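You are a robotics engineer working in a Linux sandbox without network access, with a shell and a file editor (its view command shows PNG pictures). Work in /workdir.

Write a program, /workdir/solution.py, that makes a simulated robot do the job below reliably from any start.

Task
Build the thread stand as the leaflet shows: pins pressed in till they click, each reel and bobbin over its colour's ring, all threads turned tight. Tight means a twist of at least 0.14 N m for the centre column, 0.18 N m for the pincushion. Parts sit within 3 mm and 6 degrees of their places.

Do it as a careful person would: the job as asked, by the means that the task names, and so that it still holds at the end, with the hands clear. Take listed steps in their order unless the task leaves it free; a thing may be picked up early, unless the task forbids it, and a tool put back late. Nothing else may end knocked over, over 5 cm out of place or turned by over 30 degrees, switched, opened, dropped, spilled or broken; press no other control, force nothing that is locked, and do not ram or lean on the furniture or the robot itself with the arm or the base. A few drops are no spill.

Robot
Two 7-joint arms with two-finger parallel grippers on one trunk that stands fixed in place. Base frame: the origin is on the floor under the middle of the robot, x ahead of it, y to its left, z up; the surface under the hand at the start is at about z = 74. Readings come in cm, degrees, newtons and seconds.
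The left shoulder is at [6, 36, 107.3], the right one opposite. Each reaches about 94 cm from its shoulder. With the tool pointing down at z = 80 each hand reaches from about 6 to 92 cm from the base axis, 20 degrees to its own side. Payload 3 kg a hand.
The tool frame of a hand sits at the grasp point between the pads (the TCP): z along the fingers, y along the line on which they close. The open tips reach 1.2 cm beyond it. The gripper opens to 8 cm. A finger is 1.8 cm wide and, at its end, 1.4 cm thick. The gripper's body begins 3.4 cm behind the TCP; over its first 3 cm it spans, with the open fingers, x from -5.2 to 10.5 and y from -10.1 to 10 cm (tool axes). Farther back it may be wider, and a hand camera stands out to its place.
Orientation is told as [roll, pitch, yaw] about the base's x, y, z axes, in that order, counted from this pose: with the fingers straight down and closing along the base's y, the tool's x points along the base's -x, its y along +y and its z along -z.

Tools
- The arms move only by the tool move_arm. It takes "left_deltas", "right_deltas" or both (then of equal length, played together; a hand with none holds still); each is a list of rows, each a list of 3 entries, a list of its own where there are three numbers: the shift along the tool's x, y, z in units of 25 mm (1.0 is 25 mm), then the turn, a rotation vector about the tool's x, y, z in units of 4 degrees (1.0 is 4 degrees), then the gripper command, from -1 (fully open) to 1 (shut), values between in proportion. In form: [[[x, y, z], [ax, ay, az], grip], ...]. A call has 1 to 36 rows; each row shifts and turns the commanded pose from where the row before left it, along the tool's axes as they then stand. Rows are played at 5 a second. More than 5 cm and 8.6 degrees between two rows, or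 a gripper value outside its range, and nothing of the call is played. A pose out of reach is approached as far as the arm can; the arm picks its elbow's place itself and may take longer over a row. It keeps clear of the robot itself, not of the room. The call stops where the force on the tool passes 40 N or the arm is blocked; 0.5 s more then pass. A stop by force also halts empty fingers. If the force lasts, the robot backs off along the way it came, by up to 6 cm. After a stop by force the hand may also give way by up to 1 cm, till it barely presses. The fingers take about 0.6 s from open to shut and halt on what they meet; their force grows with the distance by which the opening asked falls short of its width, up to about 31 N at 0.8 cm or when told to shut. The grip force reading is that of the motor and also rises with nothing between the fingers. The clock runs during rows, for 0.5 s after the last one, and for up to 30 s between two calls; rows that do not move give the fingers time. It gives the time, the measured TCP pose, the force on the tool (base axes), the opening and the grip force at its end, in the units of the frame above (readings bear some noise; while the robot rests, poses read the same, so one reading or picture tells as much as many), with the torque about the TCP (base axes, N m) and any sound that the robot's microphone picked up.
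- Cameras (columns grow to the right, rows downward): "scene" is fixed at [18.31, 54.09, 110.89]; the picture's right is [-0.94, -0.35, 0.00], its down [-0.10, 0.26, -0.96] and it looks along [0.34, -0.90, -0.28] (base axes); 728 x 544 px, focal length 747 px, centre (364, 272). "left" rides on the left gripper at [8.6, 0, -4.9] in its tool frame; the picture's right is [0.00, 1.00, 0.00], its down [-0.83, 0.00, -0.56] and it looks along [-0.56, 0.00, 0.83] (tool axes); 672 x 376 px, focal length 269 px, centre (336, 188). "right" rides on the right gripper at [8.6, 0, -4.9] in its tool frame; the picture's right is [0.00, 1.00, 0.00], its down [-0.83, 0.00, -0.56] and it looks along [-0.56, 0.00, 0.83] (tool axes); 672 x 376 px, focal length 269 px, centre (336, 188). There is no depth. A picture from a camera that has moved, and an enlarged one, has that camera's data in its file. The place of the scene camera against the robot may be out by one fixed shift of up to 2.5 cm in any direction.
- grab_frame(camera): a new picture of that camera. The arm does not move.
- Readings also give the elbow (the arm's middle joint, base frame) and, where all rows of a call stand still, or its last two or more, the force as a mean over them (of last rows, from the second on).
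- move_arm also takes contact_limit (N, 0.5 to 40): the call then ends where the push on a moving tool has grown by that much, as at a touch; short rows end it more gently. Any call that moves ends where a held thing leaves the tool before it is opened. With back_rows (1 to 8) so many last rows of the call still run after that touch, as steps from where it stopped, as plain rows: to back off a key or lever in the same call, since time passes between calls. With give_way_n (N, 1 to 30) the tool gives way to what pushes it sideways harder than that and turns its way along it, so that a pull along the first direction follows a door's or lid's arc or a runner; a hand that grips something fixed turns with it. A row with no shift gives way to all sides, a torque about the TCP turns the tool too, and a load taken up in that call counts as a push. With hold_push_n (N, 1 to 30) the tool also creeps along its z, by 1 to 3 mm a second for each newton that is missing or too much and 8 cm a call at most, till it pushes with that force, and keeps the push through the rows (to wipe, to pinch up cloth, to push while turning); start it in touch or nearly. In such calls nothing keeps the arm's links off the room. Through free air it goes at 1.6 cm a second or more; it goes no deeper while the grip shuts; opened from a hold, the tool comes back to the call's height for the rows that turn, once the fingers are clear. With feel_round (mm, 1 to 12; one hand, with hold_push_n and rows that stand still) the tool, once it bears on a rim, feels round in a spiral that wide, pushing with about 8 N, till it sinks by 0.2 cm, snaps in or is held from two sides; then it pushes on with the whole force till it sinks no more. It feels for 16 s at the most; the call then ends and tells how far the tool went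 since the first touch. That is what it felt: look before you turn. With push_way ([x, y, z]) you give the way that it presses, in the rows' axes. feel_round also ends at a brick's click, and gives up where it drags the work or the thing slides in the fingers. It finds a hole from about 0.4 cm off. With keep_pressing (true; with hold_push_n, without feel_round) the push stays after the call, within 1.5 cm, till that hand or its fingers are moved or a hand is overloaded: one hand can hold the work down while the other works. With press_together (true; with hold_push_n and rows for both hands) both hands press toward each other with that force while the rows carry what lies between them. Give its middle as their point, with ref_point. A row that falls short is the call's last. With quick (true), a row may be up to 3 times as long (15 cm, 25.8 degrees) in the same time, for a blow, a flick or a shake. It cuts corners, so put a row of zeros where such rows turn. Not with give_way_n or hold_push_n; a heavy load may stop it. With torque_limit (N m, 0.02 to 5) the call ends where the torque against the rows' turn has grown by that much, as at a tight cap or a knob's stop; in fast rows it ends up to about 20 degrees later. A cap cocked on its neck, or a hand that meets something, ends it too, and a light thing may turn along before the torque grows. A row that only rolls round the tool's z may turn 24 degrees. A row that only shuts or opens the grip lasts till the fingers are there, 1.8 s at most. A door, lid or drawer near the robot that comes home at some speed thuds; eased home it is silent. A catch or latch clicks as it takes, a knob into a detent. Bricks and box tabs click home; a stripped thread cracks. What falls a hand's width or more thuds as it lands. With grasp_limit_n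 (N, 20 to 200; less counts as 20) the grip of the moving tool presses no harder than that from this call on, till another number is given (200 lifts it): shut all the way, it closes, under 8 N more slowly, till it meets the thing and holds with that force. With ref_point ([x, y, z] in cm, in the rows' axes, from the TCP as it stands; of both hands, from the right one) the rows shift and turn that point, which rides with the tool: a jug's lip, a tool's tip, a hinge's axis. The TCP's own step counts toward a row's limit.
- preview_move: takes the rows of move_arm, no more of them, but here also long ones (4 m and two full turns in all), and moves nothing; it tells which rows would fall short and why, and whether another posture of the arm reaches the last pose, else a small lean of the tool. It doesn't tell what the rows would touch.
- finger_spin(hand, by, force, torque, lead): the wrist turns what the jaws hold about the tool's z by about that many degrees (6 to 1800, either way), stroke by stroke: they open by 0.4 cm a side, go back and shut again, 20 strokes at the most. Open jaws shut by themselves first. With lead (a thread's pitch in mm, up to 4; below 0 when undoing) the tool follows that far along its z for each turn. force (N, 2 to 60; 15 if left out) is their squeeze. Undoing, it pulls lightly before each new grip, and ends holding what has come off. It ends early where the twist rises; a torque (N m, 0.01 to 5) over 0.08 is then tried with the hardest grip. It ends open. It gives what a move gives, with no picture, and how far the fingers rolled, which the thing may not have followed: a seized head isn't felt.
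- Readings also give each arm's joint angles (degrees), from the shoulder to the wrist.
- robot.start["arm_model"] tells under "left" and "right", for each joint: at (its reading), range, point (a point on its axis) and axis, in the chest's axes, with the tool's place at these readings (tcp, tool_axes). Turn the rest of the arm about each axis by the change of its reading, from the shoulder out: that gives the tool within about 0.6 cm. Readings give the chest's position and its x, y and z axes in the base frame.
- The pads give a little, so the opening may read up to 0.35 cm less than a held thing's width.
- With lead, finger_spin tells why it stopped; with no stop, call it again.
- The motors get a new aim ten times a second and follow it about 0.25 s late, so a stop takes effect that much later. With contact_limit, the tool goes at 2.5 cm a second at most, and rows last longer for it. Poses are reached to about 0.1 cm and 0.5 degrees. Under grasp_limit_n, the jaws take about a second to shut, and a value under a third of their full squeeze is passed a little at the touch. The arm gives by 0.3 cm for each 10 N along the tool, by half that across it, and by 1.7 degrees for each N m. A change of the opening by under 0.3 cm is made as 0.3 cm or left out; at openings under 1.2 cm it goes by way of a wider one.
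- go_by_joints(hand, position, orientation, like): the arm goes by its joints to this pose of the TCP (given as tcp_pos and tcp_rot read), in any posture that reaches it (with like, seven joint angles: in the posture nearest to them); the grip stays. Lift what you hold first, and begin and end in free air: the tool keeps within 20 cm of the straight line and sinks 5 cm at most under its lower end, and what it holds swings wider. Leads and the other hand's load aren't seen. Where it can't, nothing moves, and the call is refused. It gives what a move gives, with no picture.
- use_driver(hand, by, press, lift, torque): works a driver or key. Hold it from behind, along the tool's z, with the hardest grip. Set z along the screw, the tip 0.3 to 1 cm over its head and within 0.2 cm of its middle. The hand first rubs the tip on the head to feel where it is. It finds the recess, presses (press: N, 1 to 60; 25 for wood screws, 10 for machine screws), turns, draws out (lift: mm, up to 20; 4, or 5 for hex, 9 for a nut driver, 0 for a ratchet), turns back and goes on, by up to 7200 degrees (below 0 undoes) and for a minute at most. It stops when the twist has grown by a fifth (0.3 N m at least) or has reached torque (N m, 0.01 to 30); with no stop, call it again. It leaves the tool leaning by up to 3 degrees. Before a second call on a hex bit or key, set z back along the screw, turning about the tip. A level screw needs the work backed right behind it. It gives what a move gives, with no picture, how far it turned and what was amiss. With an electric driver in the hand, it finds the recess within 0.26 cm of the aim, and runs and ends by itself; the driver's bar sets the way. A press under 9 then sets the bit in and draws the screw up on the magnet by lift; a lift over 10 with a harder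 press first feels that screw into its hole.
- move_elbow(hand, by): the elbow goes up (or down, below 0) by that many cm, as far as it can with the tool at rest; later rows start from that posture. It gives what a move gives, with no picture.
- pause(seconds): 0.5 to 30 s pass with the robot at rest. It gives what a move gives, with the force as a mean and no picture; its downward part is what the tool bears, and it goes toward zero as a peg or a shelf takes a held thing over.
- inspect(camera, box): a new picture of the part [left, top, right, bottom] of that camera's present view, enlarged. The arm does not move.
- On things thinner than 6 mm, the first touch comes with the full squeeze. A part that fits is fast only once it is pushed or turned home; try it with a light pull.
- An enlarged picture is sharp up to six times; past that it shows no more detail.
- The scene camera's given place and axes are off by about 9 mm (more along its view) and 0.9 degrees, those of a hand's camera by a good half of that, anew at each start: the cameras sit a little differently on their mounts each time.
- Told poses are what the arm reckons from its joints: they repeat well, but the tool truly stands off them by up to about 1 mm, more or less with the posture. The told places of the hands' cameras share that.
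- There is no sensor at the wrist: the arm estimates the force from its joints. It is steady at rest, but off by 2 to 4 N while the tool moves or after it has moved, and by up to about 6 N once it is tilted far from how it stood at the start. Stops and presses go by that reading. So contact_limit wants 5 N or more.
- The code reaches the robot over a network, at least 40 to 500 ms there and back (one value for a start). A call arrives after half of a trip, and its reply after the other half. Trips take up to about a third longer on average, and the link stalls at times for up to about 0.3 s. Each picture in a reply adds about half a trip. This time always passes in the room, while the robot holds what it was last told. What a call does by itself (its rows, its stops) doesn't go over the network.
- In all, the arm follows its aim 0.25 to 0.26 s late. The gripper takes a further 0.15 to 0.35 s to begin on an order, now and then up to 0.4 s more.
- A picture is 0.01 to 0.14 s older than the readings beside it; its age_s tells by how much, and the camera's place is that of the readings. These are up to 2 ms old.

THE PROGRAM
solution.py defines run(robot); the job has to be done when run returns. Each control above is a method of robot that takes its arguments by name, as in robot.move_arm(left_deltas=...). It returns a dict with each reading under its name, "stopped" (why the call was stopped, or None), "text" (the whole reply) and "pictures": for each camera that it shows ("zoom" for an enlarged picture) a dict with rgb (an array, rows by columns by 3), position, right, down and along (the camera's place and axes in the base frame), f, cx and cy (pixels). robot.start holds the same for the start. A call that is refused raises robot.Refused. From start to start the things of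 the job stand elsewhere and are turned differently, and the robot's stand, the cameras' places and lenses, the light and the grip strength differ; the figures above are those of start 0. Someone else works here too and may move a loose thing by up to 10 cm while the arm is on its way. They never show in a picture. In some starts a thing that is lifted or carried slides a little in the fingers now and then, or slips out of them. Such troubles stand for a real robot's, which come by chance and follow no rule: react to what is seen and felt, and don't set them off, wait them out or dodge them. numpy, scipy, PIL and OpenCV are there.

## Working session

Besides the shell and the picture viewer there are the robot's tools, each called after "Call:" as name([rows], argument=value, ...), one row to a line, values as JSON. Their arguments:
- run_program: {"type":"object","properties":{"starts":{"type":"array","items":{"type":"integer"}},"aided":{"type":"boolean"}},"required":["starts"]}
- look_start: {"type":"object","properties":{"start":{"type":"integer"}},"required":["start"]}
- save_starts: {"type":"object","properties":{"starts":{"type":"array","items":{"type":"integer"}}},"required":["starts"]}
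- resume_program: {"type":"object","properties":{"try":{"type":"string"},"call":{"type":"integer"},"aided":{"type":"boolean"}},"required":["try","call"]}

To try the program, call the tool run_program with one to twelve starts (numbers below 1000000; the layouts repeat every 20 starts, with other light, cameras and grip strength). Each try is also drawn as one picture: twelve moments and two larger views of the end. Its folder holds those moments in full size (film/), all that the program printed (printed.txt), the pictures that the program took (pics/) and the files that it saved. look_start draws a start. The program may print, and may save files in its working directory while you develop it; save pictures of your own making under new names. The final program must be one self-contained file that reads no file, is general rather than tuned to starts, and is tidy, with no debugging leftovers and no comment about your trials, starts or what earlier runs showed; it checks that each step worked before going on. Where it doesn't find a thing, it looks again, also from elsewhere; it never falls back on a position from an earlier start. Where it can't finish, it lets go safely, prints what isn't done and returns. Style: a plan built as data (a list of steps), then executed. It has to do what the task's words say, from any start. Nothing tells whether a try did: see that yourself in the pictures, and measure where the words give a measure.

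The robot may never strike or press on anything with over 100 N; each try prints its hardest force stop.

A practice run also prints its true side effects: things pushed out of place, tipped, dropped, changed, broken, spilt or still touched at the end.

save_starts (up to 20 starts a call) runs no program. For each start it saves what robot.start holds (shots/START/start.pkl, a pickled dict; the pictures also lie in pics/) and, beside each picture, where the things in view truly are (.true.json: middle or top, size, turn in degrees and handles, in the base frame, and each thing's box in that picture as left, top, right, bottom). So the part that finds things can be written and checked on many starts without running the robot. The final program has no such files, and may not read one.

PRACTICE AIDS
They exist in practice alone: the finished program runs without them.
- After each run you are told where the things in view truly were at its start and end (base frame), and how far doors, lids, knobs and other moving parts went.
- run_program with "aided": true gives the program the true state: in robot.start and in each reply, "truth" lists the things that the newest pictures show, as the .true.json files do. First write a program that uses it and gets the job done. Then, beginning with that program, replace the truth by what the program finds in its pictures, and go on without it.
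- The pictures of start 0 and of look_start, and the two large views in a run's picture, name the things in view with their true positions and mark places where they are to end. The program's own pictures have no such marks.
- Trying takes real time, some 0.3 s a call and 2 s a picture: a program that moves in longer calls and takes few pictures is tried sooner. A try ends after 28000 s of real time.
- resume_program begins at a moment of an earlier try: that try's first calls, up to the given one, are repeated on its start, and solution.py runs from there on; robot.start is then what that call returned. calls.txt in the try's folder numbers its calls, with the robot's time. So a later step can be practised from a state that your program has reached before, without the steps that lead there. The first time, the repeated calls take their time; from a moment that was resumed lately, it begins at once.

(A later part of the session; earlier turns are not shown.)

```bash
cd /workdir; cat src/40_bench.py src/50_planner.py
```

```text
# ---------------------------------------------------------------- the bench

SLIDE, SLIDE_AND_TURN, TUMBLE = ways((0.5, 0.5, 0)), ways((0.5, 0.5, 0), (0, 0, 5)), ways((0.5, 0.5, 0.3), (5, 5, 5))
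SURE, FOUND, LIKELY, GONE = 0.5, 0.42, 0.28, 0.22
SPINDLES = (PIN, STUD, PEG, COLUMN)


class Relief:
    """The heights of the table and of the points on it, on a grid round a centre."""

    def __init__(self, cloud, centre, reach, cell):
        self.cell, self.count = cell, 2 * int(reach / cell) + 1
        self.corner, self.margin = centre[:2] - self.count // 2 * cell, int(8 / cell)
        self.heights = np.full([self.count + 2 * self.margin] * 2, TABLE, np.float32)
        cells = np.round((cloud[:, :2] - self.corner) / cell).astype(int) + self.margin
        inside = ((cells >= 0) & (cells < len(self.heights))).all(1)
        np.maximum.at(self.heights, tuple(cells[inside].T), cloud[inside, 2])
        self.heights = cv2.morphologyEx(self.heights, cv2.MORPH_CLOSE, np.ones([int(0.8 / cell) // 2 * 2 + 3] * 2, np.uint8))
        self.within = length(lattice(*[np.arange(self.count) - self.count // 2] * 2)).reshape(self.count, -1) * cell <= reach

    def landing(self, points):
        """For each cell, the height at which these points, given from their origin, come to rest when let down there."""
        points = points[np.argsort(points[:, 2])]
        cells, first = np.unique(np.round(points[:, :2] / self.cell).astype(int) + self.margin, axis=0, return_index=True)
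        heights = np.zeros((self.count, self.count), np.float32)
        for (row, column), depth in zip(cells, np.float32(points[first, 2])):
            np.maximum(heights, self.heights[row:row + self.count, column:column + self.count] - depth, out=heights)
        return heights

    def settled(self, shape, frames, floor):
        """The poses in which the shape rests on that floor or lower; of a row of frames, those in which it tips no further."""
        balance = shape.skin.mean(0)
        slim = (shape.skin - balance) * [1, 0.5, 1]  # It may lie touching its neighbours.
        heights = np.array([self.landing(slim @ frame.T) for frame in frames])
        stable = self.within & (heights + (frames[:, 2] @ slim.T).min(1)[:, None, None] < floor + 0.3)
        if len(frames) > 1:
            stable[[0, -1]] = False
            stable[1:-1] &= (heights[1:-1] <= heights[:-2]) & (heights[1:-1] < heights[2:])
        frame, row, column = np.nonzero(stable)
        places = np.column_stack([self.corner + self.cell * np.column_stack([row, column]), heights[frame, row, column]])
        return Pose(places - (frames @ balance)[frame], frames[frame])


def stances(shape):
    """Rows of frames for each way in which a turned shape may rest: standing, lying or leaning, and on its head."""
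    headings = turn("z", np.arange(0, 360, 8 if shape is PIN else 12 if shape.size > 2 else 20))
    lying = headings[:, None] @ turn("y", np.arange(10, 96 if shape.reversible else 171, 5))
    upright_frame, inverted = [turn("y", [0])], [turn("y", [180])]
    if shape in (COLUMN, PIN):
        return [lying, upright_frame]
    return [upright_frame, lying] + [inverted] * (not shape.reversible)


def stud_end_settled(column, pictures):
    """The lying column, turned end for end if its stud shows better at the other end."""
    other = column.posed(column.pose @ Pose((0, 0, 8.5), turn("x", 180)))
    here, there = (judge(Thing(column.name, STUD, one.pose @ Pose((0, 0, 8.8))), pictures).edges for one in (column, other))
    return other if there > max(here + 0.1, 0.15) else column


class Bench:
    """What is where. Riders keep their pose on the base or on the rack; fixed ones can't shift on it."""

    def __init__(self, parts):
        fittings = [Thing("base", BASE), Thing("rack", RACK), Thing("leaflet", LEAFLET), Thing("stud", STUD),
                    Thing("peg", PEG), Thing("next job", NEXT_JOB)]
        self.things = {thing.name: thing for thing in fittings + parts}
        self.riders = {"stud": ("base", Pose((*CENTRE, DECK))), "peg": ("base", Pose((*PEG_PLACE, DECK)))}
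        self.fixed = {"stud", "peg"}
        self.last_seen, self.work_area = {}, None

    def __getitem__(self, name):
        return self.things[name]

    def put(self, thing):
        self.things[thing.name] = thing
        for name, (carrier, pose) in self.riders.items():
            if carrier == thing.name:
                self.things[name] = self[name].posed(thing.pose and thing.pose @ pose)
        if thing.pose is not None:
            self.last_seen[thing.name] = thing.centre

    def mount(self, name, carrier, pose):
        self.riders[name] = carrier, pose
        self.put(self[carrier])
        self.last_seen[name] = self[name].centre

    def forget(self, name):
        self.riders.pop(name, None)
        self.put(self[name].posed(None))

    def known(self):
        return [thing for thing in self.things.values() if thing.pose is not None]

    def lost(self):
        return [name for name, thing in self.things.items() if thing.pose is None and name not in self.riders]

    def loose(self):
        return [thing for thing in self.known() if isinstance(thing.shape, Turned) and thing.name not in self.riders]

    def copy(self):
        twin = Bench([])
        twin.things, twin.riders, twin.work_area = dict(self.things), dict(self.riders), self.work_area
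        return twin

    def cloud(self, *without):
        return np.vstack([np.zeros((1, 3))] + [thing.skin for thing in self.known() if thing.name not in without])

    def cover(self, pictures, *extra):
        for picture in pictures:
            picture.cover([*(thing for thing in self.known() if thing.shape is not NEXT_JOB), *extra])

    def over_deck(self, points):
        return (np.abs(self["base"].pose.inverse().at(points)[..., :2]) < (9.5, 6.6)).all(-1)

    def free_holes(self):
        """The poses of a pin in each empty hole of the base and of the rack."""
        poses = [self[carrier].pose @ Pose((*place, height - PIN_FOOT))
                 for carrier, places, height in (("base", RINGS.values(), DECK), ("rack", RACK_HOLES, RACK_TOP))
                 for place in places if self[carrier].pose is not None]
        pins = [thing.pose.origin for thing in self.known() if thing.shape is PIN]
        return [pose for pose in poses if all(length((pose.origin - pin) * LEVEL) > 1 for pin in pins)]

    def stack_top(self, spindle):
        """The height up to which parts are stacked on the spindle."""
        tops = [thing.pose.height + thing.shape.hub_height for thing in self.known() if thing.name in self.riders
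                and thing.shape not in SPINDLES and length((thing.pose.origin - spindle.pose.origin) * LEVEL) < 0.5]
        return max(tops, default=spindle.pose.height + PIN_FOOT * (spindle.shape is PIN))

    def perches(self, shape):
        """The poses in which the shape may stick in a hole, or hang on a pin, a stud or the peg."""
        if shape is PIN:
            return [hole.raised(np.array([0, 0.3, 0.6])) for hole in self.free_holes()]
        spindles = [thing for thing in self.known() if thing.name in self.riders and thing.shape in SPINDLES]
        stacks = [(thing, self.stack_top(thing) - thing.pose.height) for thing in spindles]
        return [thing.pose.raised(spread(top, thing.shape.height, 0.3)) for thing, top in stacks if top < thing.shape.height]

    def possible(self, shape, poses):
        """Those poses that are not on the leaflet, and not in the place of a known thing of the same shape."""
        centres = poses.at(shape.middle)
        behind, beside, _ = self["leaflet"].pose.inverse().at(centres).T
        free = (behind < 0) | (np.abs(beside) > 21)
        for twin in self.known():
            if twin.shape is shape:
                free &= (length(centres - twin.centre) > 3) | (poses.axis @ twin.pose.axis < 0.75)
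        return poses[free]

    def trials(self, thing, centre, reach):
        """The ways to look for the thing, the likeliest first: batches of poses, their coarseness and their freedom."""
        shape = thing.shape
        if isinstance(shape, Board):
            yaws = {BASE: np.arange(0, 360, 7.5), RACK: np.arange(-90, 90, 6), LEAFLET: np.arange(-30, 31, 2.5)}[shape]
            coarseness = 1.0 if shape is LEAFLET else 0.75
            places, freedom = around(centre, reach, coarseness), ways((1, 1, 0.02 if shape is RACK else 0.5), (0, 0, 5))
            yield (resting(shape, places, frame, TABLE) for frame in turn("z", yaws)), coarseness, freedom
            return
        perches = [poses for poses in self.perches(shape) if length(poses.origin[0, :2] - centre[:2]) < reach]
        if perches and thing.name in self.last_seen:
            yield perches, 0.3, ways((0.1, 0.1, 0.4), (2, 2, 0))
        coarseness, cloud = 0.3 if shape is PIN else float(np.clip(0.3 * shape.size, 0.35, 0.7)), self.cloud("next job")
        for floor in [TABLE + DECK] + [self[name].pose.height + 2 for name in self.riders if self[name].shape is DISH]:
            relief = Relief(cloud[cloud[:, 2] < floor + 8], centre, reach, coarseness)
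            for rows in stances(shape):
                batches = (self.possible(shape, relief.settled(shape, row, floor)) for row in rows)
                yield batches, coarseness, TUMBLE if len(rows) > 1 else SLIDE

    def bedded(self, part):
        """The part, laid flat on the table or on the deck if it seems to lie about so."""
        on_deck = self.over_deck(part.skin).all()
        frame = turn("z", bearing(part.pose.axis)) @ part.shape.lying
        flat = part.posed(resting(part.shape, part.centre[None, :2], frame, TABLE + DECK * on_deck)[0])
        return flat if angle_between(flat.pose.axis, part.pose.axis) < 7 and length(flat.centre - part.centre) < 0.3 else part

    def accept(self, thing, pictures):
        if isinstance(thing.shape, Board):
            thing = thing.posed(Pose(np.append(thing.pose.origin[:2], TABLE), thing.pose.frame))
        elif not standing(thing.pose):
            thing = self.bedded(stud_end_settled(thing, pictures) if thing.shape is COLUMN else thing)
        self.put(thing)

    def seek(self, name, pictures, centre, reach, to_beat=FOUND):
        """Searches the pictures for the thing within reach of the centre; tells whether it was found."""
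        self.forget(name)
        self.cover(pictures)
        best = None
        for batches, coarseness, freedom in self.trials(self[name], centre, reach):
            found, score = search(self[name], batches, pictures, coarseness, freedom)
            if score > to_beat:
                best, to_beat = found, score + 0.05
            if to_beat > 0.65:
                break
        if best:
            self.accept(best, pictures)
        return bool(best)

    def refit(self, name, pictures, reach=1.0):
        """Corrects the thing's pose by the pictures; tells whether they show it near its known place."""
        thing = self[name]
        lying = isinstance(thing.shape, Turned) and abs(thing.pose.axis[2]) < 0.95
        turning = lying or isinstance(thing.shape, Board)
        shifts = Pose(np.insert(around(np.zeros(3), reach, 0.25), 2, 0, 1))
        turns = [thing.pose.turned(turn("z", angle), thing.centre) for angle in ((-6, -3, 0, 3, 6) if turning else (0,))]
        freedom = TUMBLE if lying and len(pictures) > 1 else SLIDE_AND_TURN if turning else SLIDE
        found, score = search(thing, [shifts @ pose for pose in turns], pictures, 0.3, freedom, 2)
        if score > LIKELY:
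            self.accept(found, pictures)
        return score > LIKELY

    def missing(self, picture):
        """The names of the loose things that the picture should show but doesn't."""
        near = [thing for thing in [*self.loose(), self["rack"]] if length(thing.centre - picture.eye) < 32]
        matches = [(thing.name, judge(thing, [picture])) for thing in near]
        doubtful = [name for name, match in matches if match.shown > 0.75 and merit(match) < GONE]
        return [name for name in doubtful if not self.refit(name, [picture])]

    def track_stand(self, picture):
        """Corrects the base's pose by its rings and by what is on it; tells whether it is there."""
        base, riders = self["base"], [name for name, (carrier, _) in self.riders.items() if carrier == "base"]
        self.put(fit(base, [picture], ways((0.15, 0.15, 0), (0, 0, 0.3)), (0.4, 0.2, 0.1, 0.05), [self[name] for name in riders]))
        edges, _, shown = np.array([judge(self[name], [picture]) for name in ["base"] + riders]).T
        weights = np.append(5, np.ones(len(riders)))
        there = weights @ shown < 0.5 or weights @ (edges * np.maximum(shown, ENOUGH)) > 0.3 * weights @ shown
        if not there:
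            self.put(base)
        return there

    def mark_work_area(self):
        """Notes the places that lie between the parts, and so surely on the table."""
        corners = np.array([thing.centre[:2] for thing in self.known() if isinstance(thing.shape, Turned)])
        places = lattice(*(spread(low, high, 1.5) for low, high in zip(corners.min(0), corners.max(0))))
        self.work_area = places[Delaunay(corners, qhull_options="QJ").find_simplex(places) >= 0]

    def free_spots(self, part):
        """Places in the work area with room to set the part down; best first."""
        places, cloud = self.work_area, self.cloud(part.name)
        room = cKDTree(cloud[:, :2]).query(places)[0] - part.shape.radius
        cost = length(places - part.centre[:2]) + length(places - self["base"].centre[:2]) - 5 * np.minimum(room, 6)
        spots = []
        for index in np.argsort(cost):
            if room[index] > 1.8 and all(length(places[index] - spot) > 7 for spot in spots):
                spots.append(places[index])
        return [np.append(spot, TABLE) for spot in spots[:8]]
# ---------------------------------------------------------------- choosing grips

# Where the TCP goes on a part's axis when it stands, where it may go when it lies, how far above and
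# how far beside the axis, the opening that clears the part, and the range of widths that tell it is
# held. The endwise grip is one whose jaws close along the axis of the lying part.
Grip = namedtuple("Grip", "top sides rises offsets opening widths endwise", defaults=[None])
Hold = namedtuple("Hold", "costs slant tools load grip")

# Where a part is to go: its pose there, how far above that it meets its pin or hole, the gaps that it
# may drop, the most that the hand may slant against it, and how far past the mouth it is surely in.
Goal = namedtuple("Goal", "pose lead gaps steepest bite", defaults=[180, 0.35])
Transfer = namedtuple("Transfer", "cost arm part goal pick grip")
Shove = namedtuple("Shove", "cost arm part start end")

SLANTS = [0] + [sign * size for size in (12, 22, 32, 45, 55, 65, 78, 90, 105, 120, 135) for sign in (1, -1)]
AZIMUTHS = Pose(frame=turn("z", np.arange(0, 360, 10)))
HOVER = 4.0


def roll_of(tools):
    return np.abs(angle_between(tools.frame[..., 1], UP) - 90)


def too_slanted(load, goal):
    return angle_between(load.pose.axis, -UP) > goal.steepest + 3


def cost_of(move):
    return move.cost if move else np.inf


def least_cost(picks):
    return min((pick.costs.min() for pick in picks), default=np.inf)


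def holds(part, grip):
    """The ways to hold the part: how awkward, the hand's slant to its axis, the tool poses, and its pose in the tool."""
    pose, lean = part.pose, angle_between(part.pose.axis, UP)
    ends = [Pose(pose.origin, turn("z", bearing(pose.axis)) @ turn("y", lean))]
    if part.shape.reversible and lean > 45:
        ends = ends[:int(lean < 135)] + [ends[0] @ Pose(part.shape.height * UP, turn("x", 180))]
    if 20 < lean < 160:
        styles = list(product(ends, [grip], enumerate(grip.sides), grip.rises, SLANTS, [0]))
        if pinch := grip.endwise:
            styles += product(ends[:1], [pinch], enumerate(pinch.sides, 5), pinch.rises, [90], [90, -90])
    else:
        height = grip.top if standing(ends[0]) else part.shape.height - grip.top
        styles = product(ends, [grip], [(0, height)], [0], SLANTS, [0])
    floor = max(part.skin[:, 2].min(), TABLE)
    for end, jaws, (rank, height), rise, slant, twist in styles:
        for offset in jaws.offsets:
            tools = end @ AZIMUTHS @ Pose((0, offset, height), hand_frame(0, slant) @ turn("z", twist))
            level = tools[np.argmin(roll_of(tools) + tools.axis[:, 2])]
            level = level.raised(max(rise, floor + 0.17 - lowest(level, finger_boxes(jaws.opening))))
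            load = level.inverse() @ end
            tools = end @ AZIMUTHS @ load.inverse()
            tools = tools[(roll_of(tools) < 27) & (tools.axis[:, 2] < -0.6)]
            if len(tools) and hand_room(level[None], jaws.opening, part.skin)[0] > 0.1:
                yield Hold(0.3 * rank + rise ** 2 + abs(offset) - abs(jaws.offsets[0]), slant, tools, load, jaws)


def pushers(part, way):
    """The poses of the shut fingers just behind the part, from which they can push it this way."""
    skin = part.skin
    for yaw, tilt, tips in product(bearing(way) + np.arange(0, 360, 90), (0, 25, -25, 45), (TABLE + 0.3, TABLE + DECK + 0.3)):
        tool = Pose(part.centre, hand_frame(yaw, tilt))
        tools = tool.raised(tips - lowest(tool, finger_boxes(0))).shifted(-np.outer(spread(1, 9, 0.25), way))
        if skin[:, 2].min() < tips + 1 and tips < part.centre[2] + 0.8 * part.shape.radius:
            yield tools[np.flatnonzero(hand_room(tools, 0, skin) < 0.3).max(initial=0) + 1:][:1]


class Planner:
    """Chooses the arm, the slant and the turn of the hand for moving a part."""

    def __init__(self, bench, arms, grips):
        self.bench, self.arms, self.grips = bench, arms, grips

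    def costs(self, tools, opening, cloud, rise, target):
        """For each arm and tool pose, what speaks against coming down to it from that rise with the target in sight."""
        cloud = cloud[cloud[:, 2] > lowest(tools, finger_boxes(opening) + BODY).min(initial=np.inf) - 0.1]
        distances = length(cloud - target)
        room, near = np.full(len(tools), PLENTY), cloud[distances < 36]
        for height in spread(0, rise, 2):
            clear = np.flatnonzero(room > 0.2)
            room[clear] = np.minimum(room[clear], hand_room(tools[clear].raised(height), opening, near))
            if not (room > 0.2).any():
                return np.full((len(self.arms), len(tools)), np.inf)
        stations, slack = tools.raised(np.array([[0], [rise], [8], [12]])), np.array([[0], [0], [4], [4]])
        ease = np.array([(arm.ease(stations, cloud) + slack).min(0) for arm in self.arms])
        rays = target + unit(tools.raised(rise).at(CAMERA.origin) - target)[:, None] * np.arange(2.5, 12, 0.5)[:, None]
        blind = cKDTree(cloud[distances < 13]).query(rays, distance_upper_bound=1)[0].min(1) < 0.8
        costs = 1.5 / (0.2 + np.maximum(room, 0)) + 8 / (5 + np.clip(ease, 0, 45)) + 1.2 * blind + roll_of(tools) / 12
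        reluctance = np.array([arm.reluctance(tools) for arm in self.arms])
        return np.where((room > 0.2) & (ease > 0) & (reluctance < 7), costs + reluctance, np.inf)

    def placings(self, load, goal, grip, cloud):
        """The ways to put the load at the goal: tool poses, their gaps, and their cost for each arm."""
        tools = goal.pose @ AZIMUTHS @ load.inverse()
        tools = tools[(roll_of(tools) < 7) & (tools.axis[:, 2] < -0.25)]
        target = goal.pose.origin + goal.lead * UP
        costs = [self.costs(tools.raised(gap), grip.opening, cloud, goal.lead + 1.2 - gap, target) + 2 * gap for gap in goal.gaps]
        return joined(tools.raised(gap) for gap in goal.gaps), np.repeat(goal.gaps, len(tools)), np.hstack(costs)

    def placing(self, arm, goal, grip):
        """The best tool pose and gap for putting the arm's load at the goal, or None."""
        places, gaps, costs = self.placings(arm.load.pose, goal, grip, self.bench.cloud())
        costs = costs[self.arms.index(arm)] + np.abs(wrapped(yaw_of(arm.aim) - yaw_of(places))) / 500
        if costs.min(initial=np.inf) < np.inf and not too_slanted(arm.load, goal):
            return places[costs.argmin()], gaps[costs.argmin()]

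    def picks(self, part, grip, *ignored):
        """The feasible holds on the part, each with its cost for each arm and tool pose."""
        cloud, idle = self.bench.cloud(part.name, *ignored), 6 * np.arange(len(self.arms))[:, None]
        picks = [hold._replace(costs=hold.costs + idle + self.costs(hold.tools, hold.grip.opening, cloud, HOVER, part.centre))
                 for hold in holds(part, grip)]
        return [pick for pick in picks if pick.costs.min() < np.inf]

    def transfer(self, part, grip, goal, picks=None):
        """The best way to move the part to the goal in one grip, or None."""
        cloud, best = self.bench.cloud(part.name), None
        ideal = 90 if not standing(goal.pose) else 0 if standing(part.pose) else 45
        picks = self.picks(part, grip) if picks is None else picks
        picks = [pick._replace(costs=pick.costs + abs(abs(pick.slant) - ideal) / 20 + (pick.slant != ideal == 0))
                 for pick in picks if abs(pick.slant) <= goal.steepest]
        for pick_costs, _, tools, load, jaws in sorted(picks, key=lambda pick: pick.costs.min()):
            if pick_costs.min() + 0.8 > cost_of(best):
                break
            places, _, place_costs = self.placings(load, goal, jaws, cloud)
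            swings = np.abs(wrapped(yaw_of(tools)[:, None] - yaw_of(places))) / 500
            total = pick_costs[:, :, None] + place_costs[:, None, :] + swings
            if total.min(initial=np.inf) < cost_of(best):
                arm, pick, _ = np.unravel_index(total.argmin(), total.shape)
                best = Transfer(total.min(), self.arms[arm], part.posed(tools[pick] @ load), goal, tools[pick], jaws)
        return best

    def stops(self, part):
        """Goals at which the part can be put down on its way: those where it stands, and those where it lies."""
        spots, cloud = self.bench.free_spots(part), cKDTree(self.bench.cloud(part.name)[:, :2])
        if part.shape is PIN:
            uprights = [Goal(hole, PIN_FOOT, (0.1,)) for hole in self.bench.free_holes()]
        else:
            uprights = [Goal(Pose(spot), 0, (0, 0.25)) for spot in spots]
        beds = [resting(part.shape, spot[None, :2], turn("z", heading) @ part.shape.lying, TABLE)[0]
                for spot in spots for heading in (0, 50, -50, 100) if not standing(part.pose)]
        return uprights, [Goal(bed, 0, (0.1, 0.5)) for bed in beds if cloud.query(bed.at(part.shape.skin)[:, :2])[0].min() > 1.5]

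    def relay(self, part, grip, onward):
        """The transfer to the best stop on the way, or None; onward tells the cost of going on with the part standing there."""
        picks, (uprights, beds) = self.picks(part, grip), self.stops(part)
        best, best_cost, patience = None, np.inf, 6
        for stop in uprights + beds:
            first, there = self.transfer(part, grip, stop, picks), part.posed(stop.pose)
            if cost_of(first) + 2 < best_cost:
                if standing(stop.pose):
                    cost = first.cost + onward(there)
                else:
                    again = self.picks(there, grip)
                    cost = first.cost + 3 + min(cost_of(self.transfer(there, grip, upright, again)) for upright in uprights[:3])
                best, best_cost = (first, cost) if cost < best_cost else (best, best_cost)
            patience -= best is not None
            if best_cost < 6.5 or patience < 0:
                break
        return best

    def onward(self, grip, goal):
        return lambda part: cost_of(self.transfer(part, grip, goal))

    def shove(self, part, grip, *ignored):
        """The push with the shut fingers that best takes the part to where it can be gripped, or None."""
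        cloud, best = self.bench.cloud(part.name, *ignored), None
        relief, work_area = Relief(cloud, part.centre, 7, 0.25), cKDTree(self.bench.work_area)
        landing = relief.landing((0.8 * part.shape.skin - 0.8 * part.shape.middle) @ part.pose.frame.T)
        headings = bearing(part.pose.axis) + np.arange(0, 360, 90 if abs(part.pose.axis[2]) < 0.95 else 30)
        for way, distance in product(turn("z", headings)[..., 0], (3, 6)):
            steps = np.outer(spread(0, distance, 0.75), way)
            heights = landing[tuple(np.round(steps[:, :2] / relief.cell + relief.count // 2).astype(int).T)]
            there = part.posed(part.pose.shifted(steps[-1]))
            inside, outside = work_area.query([part.centre[:2], there.centre[:2]])[0]
            if heights[1:].max() > part.centre[2] + 0.1 or outside > max(inside, 4) or not (starts := list(pushers(part, way))):
                continue
            starts = joined(starts)
            costs = np.max([self.costs(starts.shifted(step), 0, cloud, HOVER, part.centre) for step in steps[::2]], 0)
            if costs.min(initial=np.inf) < cost_of(best):
                arm, start = np.unravel_index(costs.argmin(), costs.shape)
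                cost = costs.min() + least_cost(self.picks(there, grip, *ignored)) + distance / 3
                if cost < cost_of(best):
                    best = Shove(cost, self.arms[arm], there, starts[start], starts[start].shifted(steps[-1]))
        return best

    def moves(self, part, goal):
        """Moves that take the part to its goal or nearer to it, or else make room to grip it; the plainest first."""
        grip = self.grips[part.name]
        neighbours = sorted((thing for thing in self.bench.loose() if thing.name in self.grips and thing is not part),
                            key=lambda thing: length(thing.centre - part.centre))[:3]

        def make_room(neighbour):
            return self.relay(neighbour, self.grips[neighbour.name], lambda there: max(0, 18 - length(there.centre - part.centre)))

        yield self.transfer(part, grip, goal)
        yield self.relay(part, grip, self.onward(grip, goal))
        choices = len(self.picks(part, grip))
        yield from (make_room(neighbour) for neighbour in neighbours if len(self.picks(part, grip, neighbour.name)) > choices)
        yield self.shove(part, grip)
        yield from (make_room(neighbour) for neighbour in neighbours if length(neighbour.centre - part.centre) < part.shape.size + 7)

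    def next_move(self, part, goal):
        return next(filter(None, self.moves(part, goal)), None)

    def viewpoint(self, arm, target, distance, yaw, tilt):
        """The free pose, nearest to the one wished for, from which the arm's camera looks at the target."""
        changes = lattice([0, 4, 8, 14, 22], np.arange(-180, 180, 20), [0, -10, 10, -20, 20, -35, -50])
        changes = changes[np.argsort(np.abs(changes) @ [1 / 4, 1 / 25, 1 / 10], kind="stable")]
        hands = Pose(frame=hand_frame(yaw + changes[:, 1], tilt + changes[:, 2]))
        cameras = hands @ CAMERA
        tools = hands.shifted(target - (distance + changes[:, :1]) * cameras.axis - cameras.origin)
        cloud = self.bench.cloud()
        sound = (arm.ease(tools, cloud) > 6) & (arm.reluctance(tools) < 2)
        for index in np.flatnonzero(sound & (tools.height > TABLE + 10) & (cameras.axis[:, 2] < -0.45)):
            if hand_room(tools[index:index + 1], arm.opening, cloud, arm.load)[0] > 2:
                return tools[index]
        raise Trouble(f"the {arm.side} arm finds no place to look from")
```

```bash
cd /workdir; cat dev/tail.py dev/ov.py dev/common.py dev/brief.sh dev/log.sh dev/drop.py build.sh; ls runs | tail -20; df -h . | tail -1
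```

```text
# ================= DEV TAIL
import time as _time, pickle as _pickle, traceback as _tb, os as _os, re as _re
from PIL import Image as _Im, ImageDraw as _Dr
np.set_printoptions(precision=2, suppress=True, linewidth=200)
_S = dict(n=0, t=0, t0=_time.time(), job=None, pend=[], pics=0, truth={}, recs=[])
import builtins as _bi
def print(*a):
    t = ' '.join(map(str, a))
    with open('log.txt', 'a') as f: f.write(t + '\n')
    if t.startswith(('!!', '##', 'Not done', 'The thread', 'Traceback', '=== END')): _bi.print(t[:600] if t[0] == 'T' else f"{_S['n']} {t[:90]}")
def _f(v, d=2): return '[' + ' '.join(f'{x:.{d}f}' for x in np.ravel(v)) + ']'
def _tilt(t): return np.degrees(np.arctan2(t.frame[2, 0], -t.frame[2, 2]))
def _p(p): return 'None' if p is None else f'{_f(p.origin)} ax{_f(p.axis)}'
def _flush():
    job = _S['job']
    for n, tag, pic, arm, tool in _S['pend']:
        things = [t for t in job.bench.known() if hasattr(t.shape, 'marks')]
        if arm.load: things.append(arm.load.posed(tool @ arm.load.pose))
        k = 1.5
        im = _Im.fromarray(np.clip(pic.raw, 0, 255).astype(np.uint8)).resize(tuple(int(v * k) for v in pic.size), _Im.LANCZOS); d = _Dr.Draw(im)
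        for t in things:
            m = t.shape.marks(t.pose, pic.eye, 0.15); W = t.pose.at(m.points)
            px, _ = pic.project(W); ok = pic.shows(W, t.name)
            for (u, v), w in zip((px[ok] + 0.5) * k, m.weights[ok]): d.point([u, v], fill=(0, 255, 0) if w > 0.9 else (255, 0, 255))
        d.text((3, 3), f'{n} {tag}', fill=(255, 255, 255))
        im.save(f'o{n:03d}.jpg', quality=85)
    _S['pend'] = []
class _Robot:
    def __init__(s, r): s._r = r; s.start = r.start; s.Refused = r.Refused
    def __getattr__(s, name):
        def call(**kw):
            if name not in ('grab_frame', 'inspect'): _flush()
            _S['n'] += 1
            r = getattr(s._r, name)(**kw)
            for t in r.get('truth', []) or []: _S['truth'][t['name']] = t
            if r.get('truth'): _S['tlist'] = r['truth']
            if name in ('grab_frame', 'inspect'):
                _S['shot'] = {k: v for k, v in list(r['pictures'].values())[0].items() if k != 'rgb'}
                return r
            side = 'left' if 'left_deltas' in kw or kw.get('hand') == 'left' else 'right' if name != 'pause' else _S['job'].arm.side
            rows = len(kw.get(side + '_deltas', [])); opts = {k: v for k, v in kw.items() if 'deltas' not in k and k != 'hand'}
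            extra = [l for l in r['text'].split('\n') if not _re.match(r'(t|left_\w+( angles)?|right_\w+( angles)?|chest \w+):', l) and "picture" not in l and l.strip() and "mean force" not in l and "allow a turn" not in l and "stops so far" not in l]
            print(f"  {_S['n']:3d} t{r.get('t', 0):.0f} {side[0]} {name[:6]}{rows or ''} {opts or ''} {_f(r[side + '_tcp_pos'])} {_f(r[side + '_tcp_rot'], 1)} F{_f(r[side + '_ft_force'], 0)} w{r[side + '_grip_width']:.2f} J{_f(r[side + '_joint angles'], 0)} {' | '.join(extra)[:400].replace('the force on the tool changed by as much as was asked', 'touch').split('; the commanded')[0]}")
            return r
        return call
def _wrap(cls, name, show=None):
    old = getattr(cls, name)
    def new(self, *a, **k):
        t0 = _time.time(); r = old(self, *a, **k)
        print(f'   {name}', show(self, r, *a) if show else '', f'({_time.time() - t0:.0f}s)' if _time.time() - t0 > 3 else '')
        return r
    setattr(cls, name, new)
_init = Job.__init__
def _i(self, robot): _init(self, robot); _S['job'] = self
Job.__init__ = _i
_look = Job.look
def _l(self, points=None):
    pic = _look(self, points); import sys
    tag = sys._getframe(1).f_code.co_name + '/' + sys._getframe(2).f_code.co_name
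    _S['pend'].append((_S['n'], tag, pic, self.arm, self.arm.pose)); print(f"  {_S['n']:3d} picture {tag}")
    dump = lambda p: None if p is None else (np.array(p.origin), np.array(p.frame))
    a = self.arm; b = self.bench
    _S['recs'].append(dict(n=_S['n'], tag=tag, shot=_S['shot'], lens=pic.told.origin, side=a.side, mount=a.mount, balance=a.balance, tool=dump(a.pose), width=a.width,
        load=a.load and (a.load.name, dump(a.load.pose)), things={n: dump(t.pose) for n, t in b.things.items()},
        riders={n: (c, dump(p)) for n, (c, p) in b.riders.items()}, fixed=set(b.fixed), truth=dict(_S['truth']), tlist=_S.get('tlist'), note=_S.get('note')))
    return pic
Job.look = _l
_wrap(Bench, 'seek', lambda s, r, n, *a: f'{n} {r} {_p(s[n].pose)}' + (f' {_f(judge(s[n], a[0]))}' if r else ''))
_wrap(Bench, 'refit', lambda s, r, n, *a: f'{n} {r} {_p(s[n].pose)} {_f(judge(s[n], a[0]))}')
_wrap(Bench, 'track_stand', lambda s, r, p: f"{r} {_f(s['base'].pose.origin)} {bearing(s['base'].pose.frame[:, 0]):.1f} " + ' '.join(_f(np.array(judge(s[n], [p]))[[0, 2]]) for n in ('base', *s.riders) if judge(s[n], [p]).shown > 0.2))
_wrap(Job, 'calibrate_camera', lambda s, r, *a: f"{s.arm.side} {_f(s.arm.mount)} {_f(s.arm.balance)} base {_f(s.bench['base'].pose.origin)} {bearing(s.bench['base'].pose.frame[:, 0]):.1f}")
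_wrap(Job, 'measure_load', lambda s, r, p: f'{"SLID " if r else ""}{_p(s.arm.load.pose)} {_f(judge(s.arm.load.posed(s.arm.pose @ s.arm.load.pose), [p]))}')
_wrap(Job, 'pick', lambda s, r, t: f'{t.part.name} held {_p(s.arm.load.pose)}')
_wrap(Job, 'lower', lambda s, r, g, gap: f'{r} above {s.above(g):.2f} lead {g.lead:.2f} gap {gap:.2f} foot {_f((turn("z", -yaw_of(s.arm.pose)) @ (s.arm.held().pose.origin - g.pose.origin))[:2])} load {_f(s.arm.load.pose.origin)}')
_wrap(Planner, 'next_move', lambda s, t, p, g: t and (f'SHOVE {t.arm.side} {_f(t.start.origin)} to {_f(t.end.origin)} yaw {wrapped(yaw_of(t.start)):.0f} tilt {_tilt(t.start):.0f}' if isinstance(t, Shove) else f"{'PINCH ' if t.grip.top is None else ''}{t.part.name} {t.arm.side} cost {t.cost:.1f} yaw {wrapped(yaw_of(t.pick)):.0f} tilt {_tilt(t.pick):.0f} roll {roll_of(t.pick):.0f} {'direct' if t.goal is g else 'RELAY ' + _p(t.goal.pose)}"))
_co = Job.fit_part
def _c(self, step):
    print(f"=== {step.part} call {_S['n']} wall {_time.time() - _S['t0']:.0f}")
    return _co(self, step)
Job.fit_part = _c
_ti = Trouble.__init__
Trouble.__init__ = lambda s, m: _ti(s, '!! ' + m)
_run = run
def run(robot):
    try: _run(_Robot(robot))
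    except Exception: print(_tb.format_exc())
    _flush(); _pickle.dump(_S['recs'], open('recs.pkl', 'wb'))
    print(f"=== END calls {_S['n']} wall {_time.time() - _S['t0']:.0f}")
# ov.py RUN n1 n2 ... : grid of overlay pictures
import sys,glob
from PIL import Image
run=glob.glob(f'/workdir/runs/{sys.argv[1]}*')[0]; ns=[int(a) for a in sys.argv[2:]]
ims=[Image.open(f'{run}/o{n:03d}.jpg') for n in ns]; cols=1 if len(ims)==1 else 2 if len(ims)<=6 else 3
w,h=(1008,564) if cols<3 else (672,376)
G=Image.new('RGB',(w*cols,h*((len(ims)+cols-1)//cols)))
for i,m in enumerate(ims): G.paste(m.resize((w,h),Image.LANCZOS),(i%cols*w,i//cols*h))
G.save('/workdir/pics/a.png')
import sys,time,pickle,glob,os; sys.path.insert(0,'/workdir/dev'); sys.path.insert(0,'/workdir')
from sol import *
from PIL import Image, ImageDraw
from montage import montage
def overlay(pic,things,scale=1,spacing=0.12,color=(0,255,0),mask=False):
    rgb=np.float32(pic.raw)
    if mask:
        near=np.min(list(pic.layers.values()),0).repeat(2,0).repeat(2,1)[:pic.size[1],:pic.size[0]]; rgb[np.isfinite(near)]*=0.6
    im=Image.fromarray(np.clip(rgb,0,255).astype(np.uint8)).resize(tuple(int(v*scale) for v in pic.size),Image.LANCZOS); d=ImageDraw.Draw(im)
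    for t in things:
        if t is None or t.pose is None or not hasattr(t.shape,'marks'): continue
        m=t.shape.marks(t.pose,pic.eye,spacing); W=t.pose.at(m.points)
        px,dep=pic.project(W); ok=pic.shows(W,t.name)
        for (u,v),w,o in zip((px+0.5)*scale,m.weights,ok):
            if o: d.point([u,v],fill=color if w>0.9 else (255,0,255))
    return im
SH={'centre column':COLUMN,'reel pin':PIN,'thimble':THIMBLE,'button dish':DISH,'pincushion':CUSHION}
for h in RINGS: SH[h+' reel']=reel_shape(h); SH[h+' bobbin']=bobbin_shape(h)
def truth_thing(t):
    n=t['name']; c=np.array(t['centre'],float); sh=SH.get(n)
    if sh is None: return None
    fr=turn('z',t['yaw'])@turn('y',t['tilt'])
    o=c-fr@sh.middle
    if t['tilt']==0 and abs(o[2]-74)<0.15: o[2]=74
    return Thing(n,sh,Pose(o,fr))
def load(f):
    D=pickle.load(open(f,'rb')); w=8 if '009_' in f else 0
    D['pics']=[(k,Picture(s,np.zeros(6),(1,1,1),fingers_at(Pose(*tp),w))) for k,s,tp in D['shots']]
    return D
def loadcal(f):
    D=load(f); mount,bal=pickle.load(open(f.replace('data.pkl','cal.pkl'),'rb'))
    for k,p in D['pics']: p.remount(mount); p.rebalance(bal)
    D['W']={n:Pose(o,fr) for n,o,fr in pickle.load(open(f.replace('data.pkl','world.pkl'),'rb'))}
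    D['P']=lambda *ks:[p for k,p in D['pics'] if k in ks]
    return D
def crop(p,things,c,r=48,scale=3):
    u,v=p.project(c)[0]; return overlay(p,things,scale,0.25).crop(tuple(int(scale*x) for x in (u-r,v-r,u+r,v+r)))

def plan_view(b,marks=(),title='',k=6):
    im=Image.new('RGB',(90*k,70*k),'white'); d=ImageDraw.Draw(im)
    xy=lambda p:((25-p[1])*k,(97-p[0])*k)
    for t in b.known():
        for p in t.skin:
            g=int(np.clip((p[2]-74)*20,0,255)); d.point(xy(p),fill=(g,100,255-g))
    for p in marks:
        u,v=xy(p); d.ellipse([u-3,v-3,u+3,v+3],outline='red')
    d.text((3,3),title,fill='black'); return im
def grid(ims,cols,path):
    w=max(i.width for i in ims); h=max(i.height for i in ims); rows=(len(ims)+cols-1)//cols
    G=Image.new('RGB',(w*cols,h*rows),'gray')
    for n,i in enumerate(ims): G.paste(i,(n%cols*w,n//cols*h))
    G.save(path)

def recs(run):
    import json
    run=glob.glob(f'/workdir/runs/{run}*')[0]; out={}
    for r in pickle.load(open(run+'/recs.pkl','rb')):
        r['dir']=run; out[r['n']]=r
    files={}
    for j in glob.glob(run+'/pics/*.json'):
        if 'true' in j: continue
        d=json.load(open(j)); files[(tuple(d['position']),round(d['f'],1),d.get('age_s'))]=j[:-5]+'.png'
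    for r in out.values():
        s=r['shot']; r['file']=files.get((tuple(s['position']),round(s['f'],1),s.get('age_s')))
    return out
def rec_pic(r,mount=None,balance=None):
    shot=dict(r['shot'],rgb=np.array(Image.open(r['file']).convert('RGB')))
    if 'lens' in r: shot['position']=r['lens']
    return Picture(shot,r['mount'] if mount is None else mount,r['balance'] if balance is None else balance,fingers_at(Pose(*r['tool']),r['width']))
def rec_bench(r):
    b=Bench([Thing(s.part,s.shape) for s in PLAN])
    for n,p in r['things'].items(): b.put(b[n].posed(p and Pose(*p)))
    b.riders={n:(c,Pose(*p)) for n,(c,p) in r['riders'].items()}; b.fixed=set(r['fixed'])
    b.mark_work_area()
    return b
def rec_load(r,b): return r['load'] and b[r['load'][0]].posed(Pose(*r['load'][1]))
#!/bin/bash
# brief.sh RUN FROM_REGEX [lines]
dev/log.sh runs/$1 | sed -n "/$2/,\$p" | grep -v "look_at/looks_round\|track_stand\| picture " | sed -E 's/ J\[[^]]*\]//; s/ t[0-9]+ / /' | awk '!/move_a/ || /stopped/ || /hold_push/' | cut -c1-190 | head -${3:-60}
#!/bin/bash
sed -E 's/ ?\|? ?(left|right)_mean force: \[[^]]*\]//g; s/ ?\|? ?(left|right) joints allow[^]]*\]//g; s/np.float64//g' $(ls $1/log.txt $1/files/log.txt $1/printed.txt 2>/dev/null | head -1)


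# ================= DEV: forced drops
_rng = np.random.default_rng(int(_time.time() * 1000) % 100000)
_DROPS = {}
_carry = Job.carry
def _c2(self, goal, place, gap):
    arm = self.arm; name = arm.load.name
    if _DROPS.get(name, 0) <= 0: return _carry(self, goal, place, gap)
    _DROPS[name] -= 1
    up, across, down = arm.route(place.raised(goal.lead + 1.2 - gap), self.bench.cloud(), arm.opening)
    poses = joined([up, across, down]); k = int(_rng.integers(3, len(poses) + 1))
    part, arm.load = arm.load, None
    arm.play(poses[:k], np.where(np.arange(k) >= k - 2, self.grip.opening, 0)); arm.rest(3)
    print(f"## FORCED DROP of {name} after row {k} of {len(poses)} at {_f(arm.pose.at(part.centre))}")
    raise Slipped(part.posed(arm.pose @ part.pose))
Job.carry = _c2
def _wo(self, to_do):
    reviews = set(REVIEW_AFTER)
    while to_do:
        if not self.persist(self.fit_part, to_do[0], attempts=9):
            print('## GAVE UP', to_do[0].part)
            if to_do[0].finish != 'rest' or self.arm.load: return
            for s in list(to_do[1:]):
                if s.place == to_do[0].place: to_do.remove(s)
        to_do.pop(0)
Job.work_off = _wo
def _some(*chances):
    for key, p in chances:
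        names = [s.part for s in PLAN if key in s.part and (key != 'pin' or s.shape is PIN)]
        if _rng.random() < p: _DROPS[names[_rng.integers(len(names))]] = 1
#!/bin/bash
# ./build.sh [dev|final]
cd /workdir
python - <<'PY'
import glob, ast
s = "\n\n\n".join(open(f).read().strip("\n") for f in sorted(glob.glob("src/[0-9]*.py"))) + "\n"
ast.parse(s); open("dev/sol.py", "w").write(s)
PY
[ "$1" = dev ] && cat dev/sol.py dev/tail.py > solution.py
[ "$1" = final ] && cp dev/sol.py solution.py
exit 0
024_start53
024_start54
024_start55
025_start56
025_start57
025_start58
025_start59
025_start60
025_start61
026_start60
027_start60
028_start60
029_start60
030_start60
031_start62
031_start63
031_start64
031_start66
031_start79
031_start80
/dev/vda        252G  3.1G   79G   4% /
```

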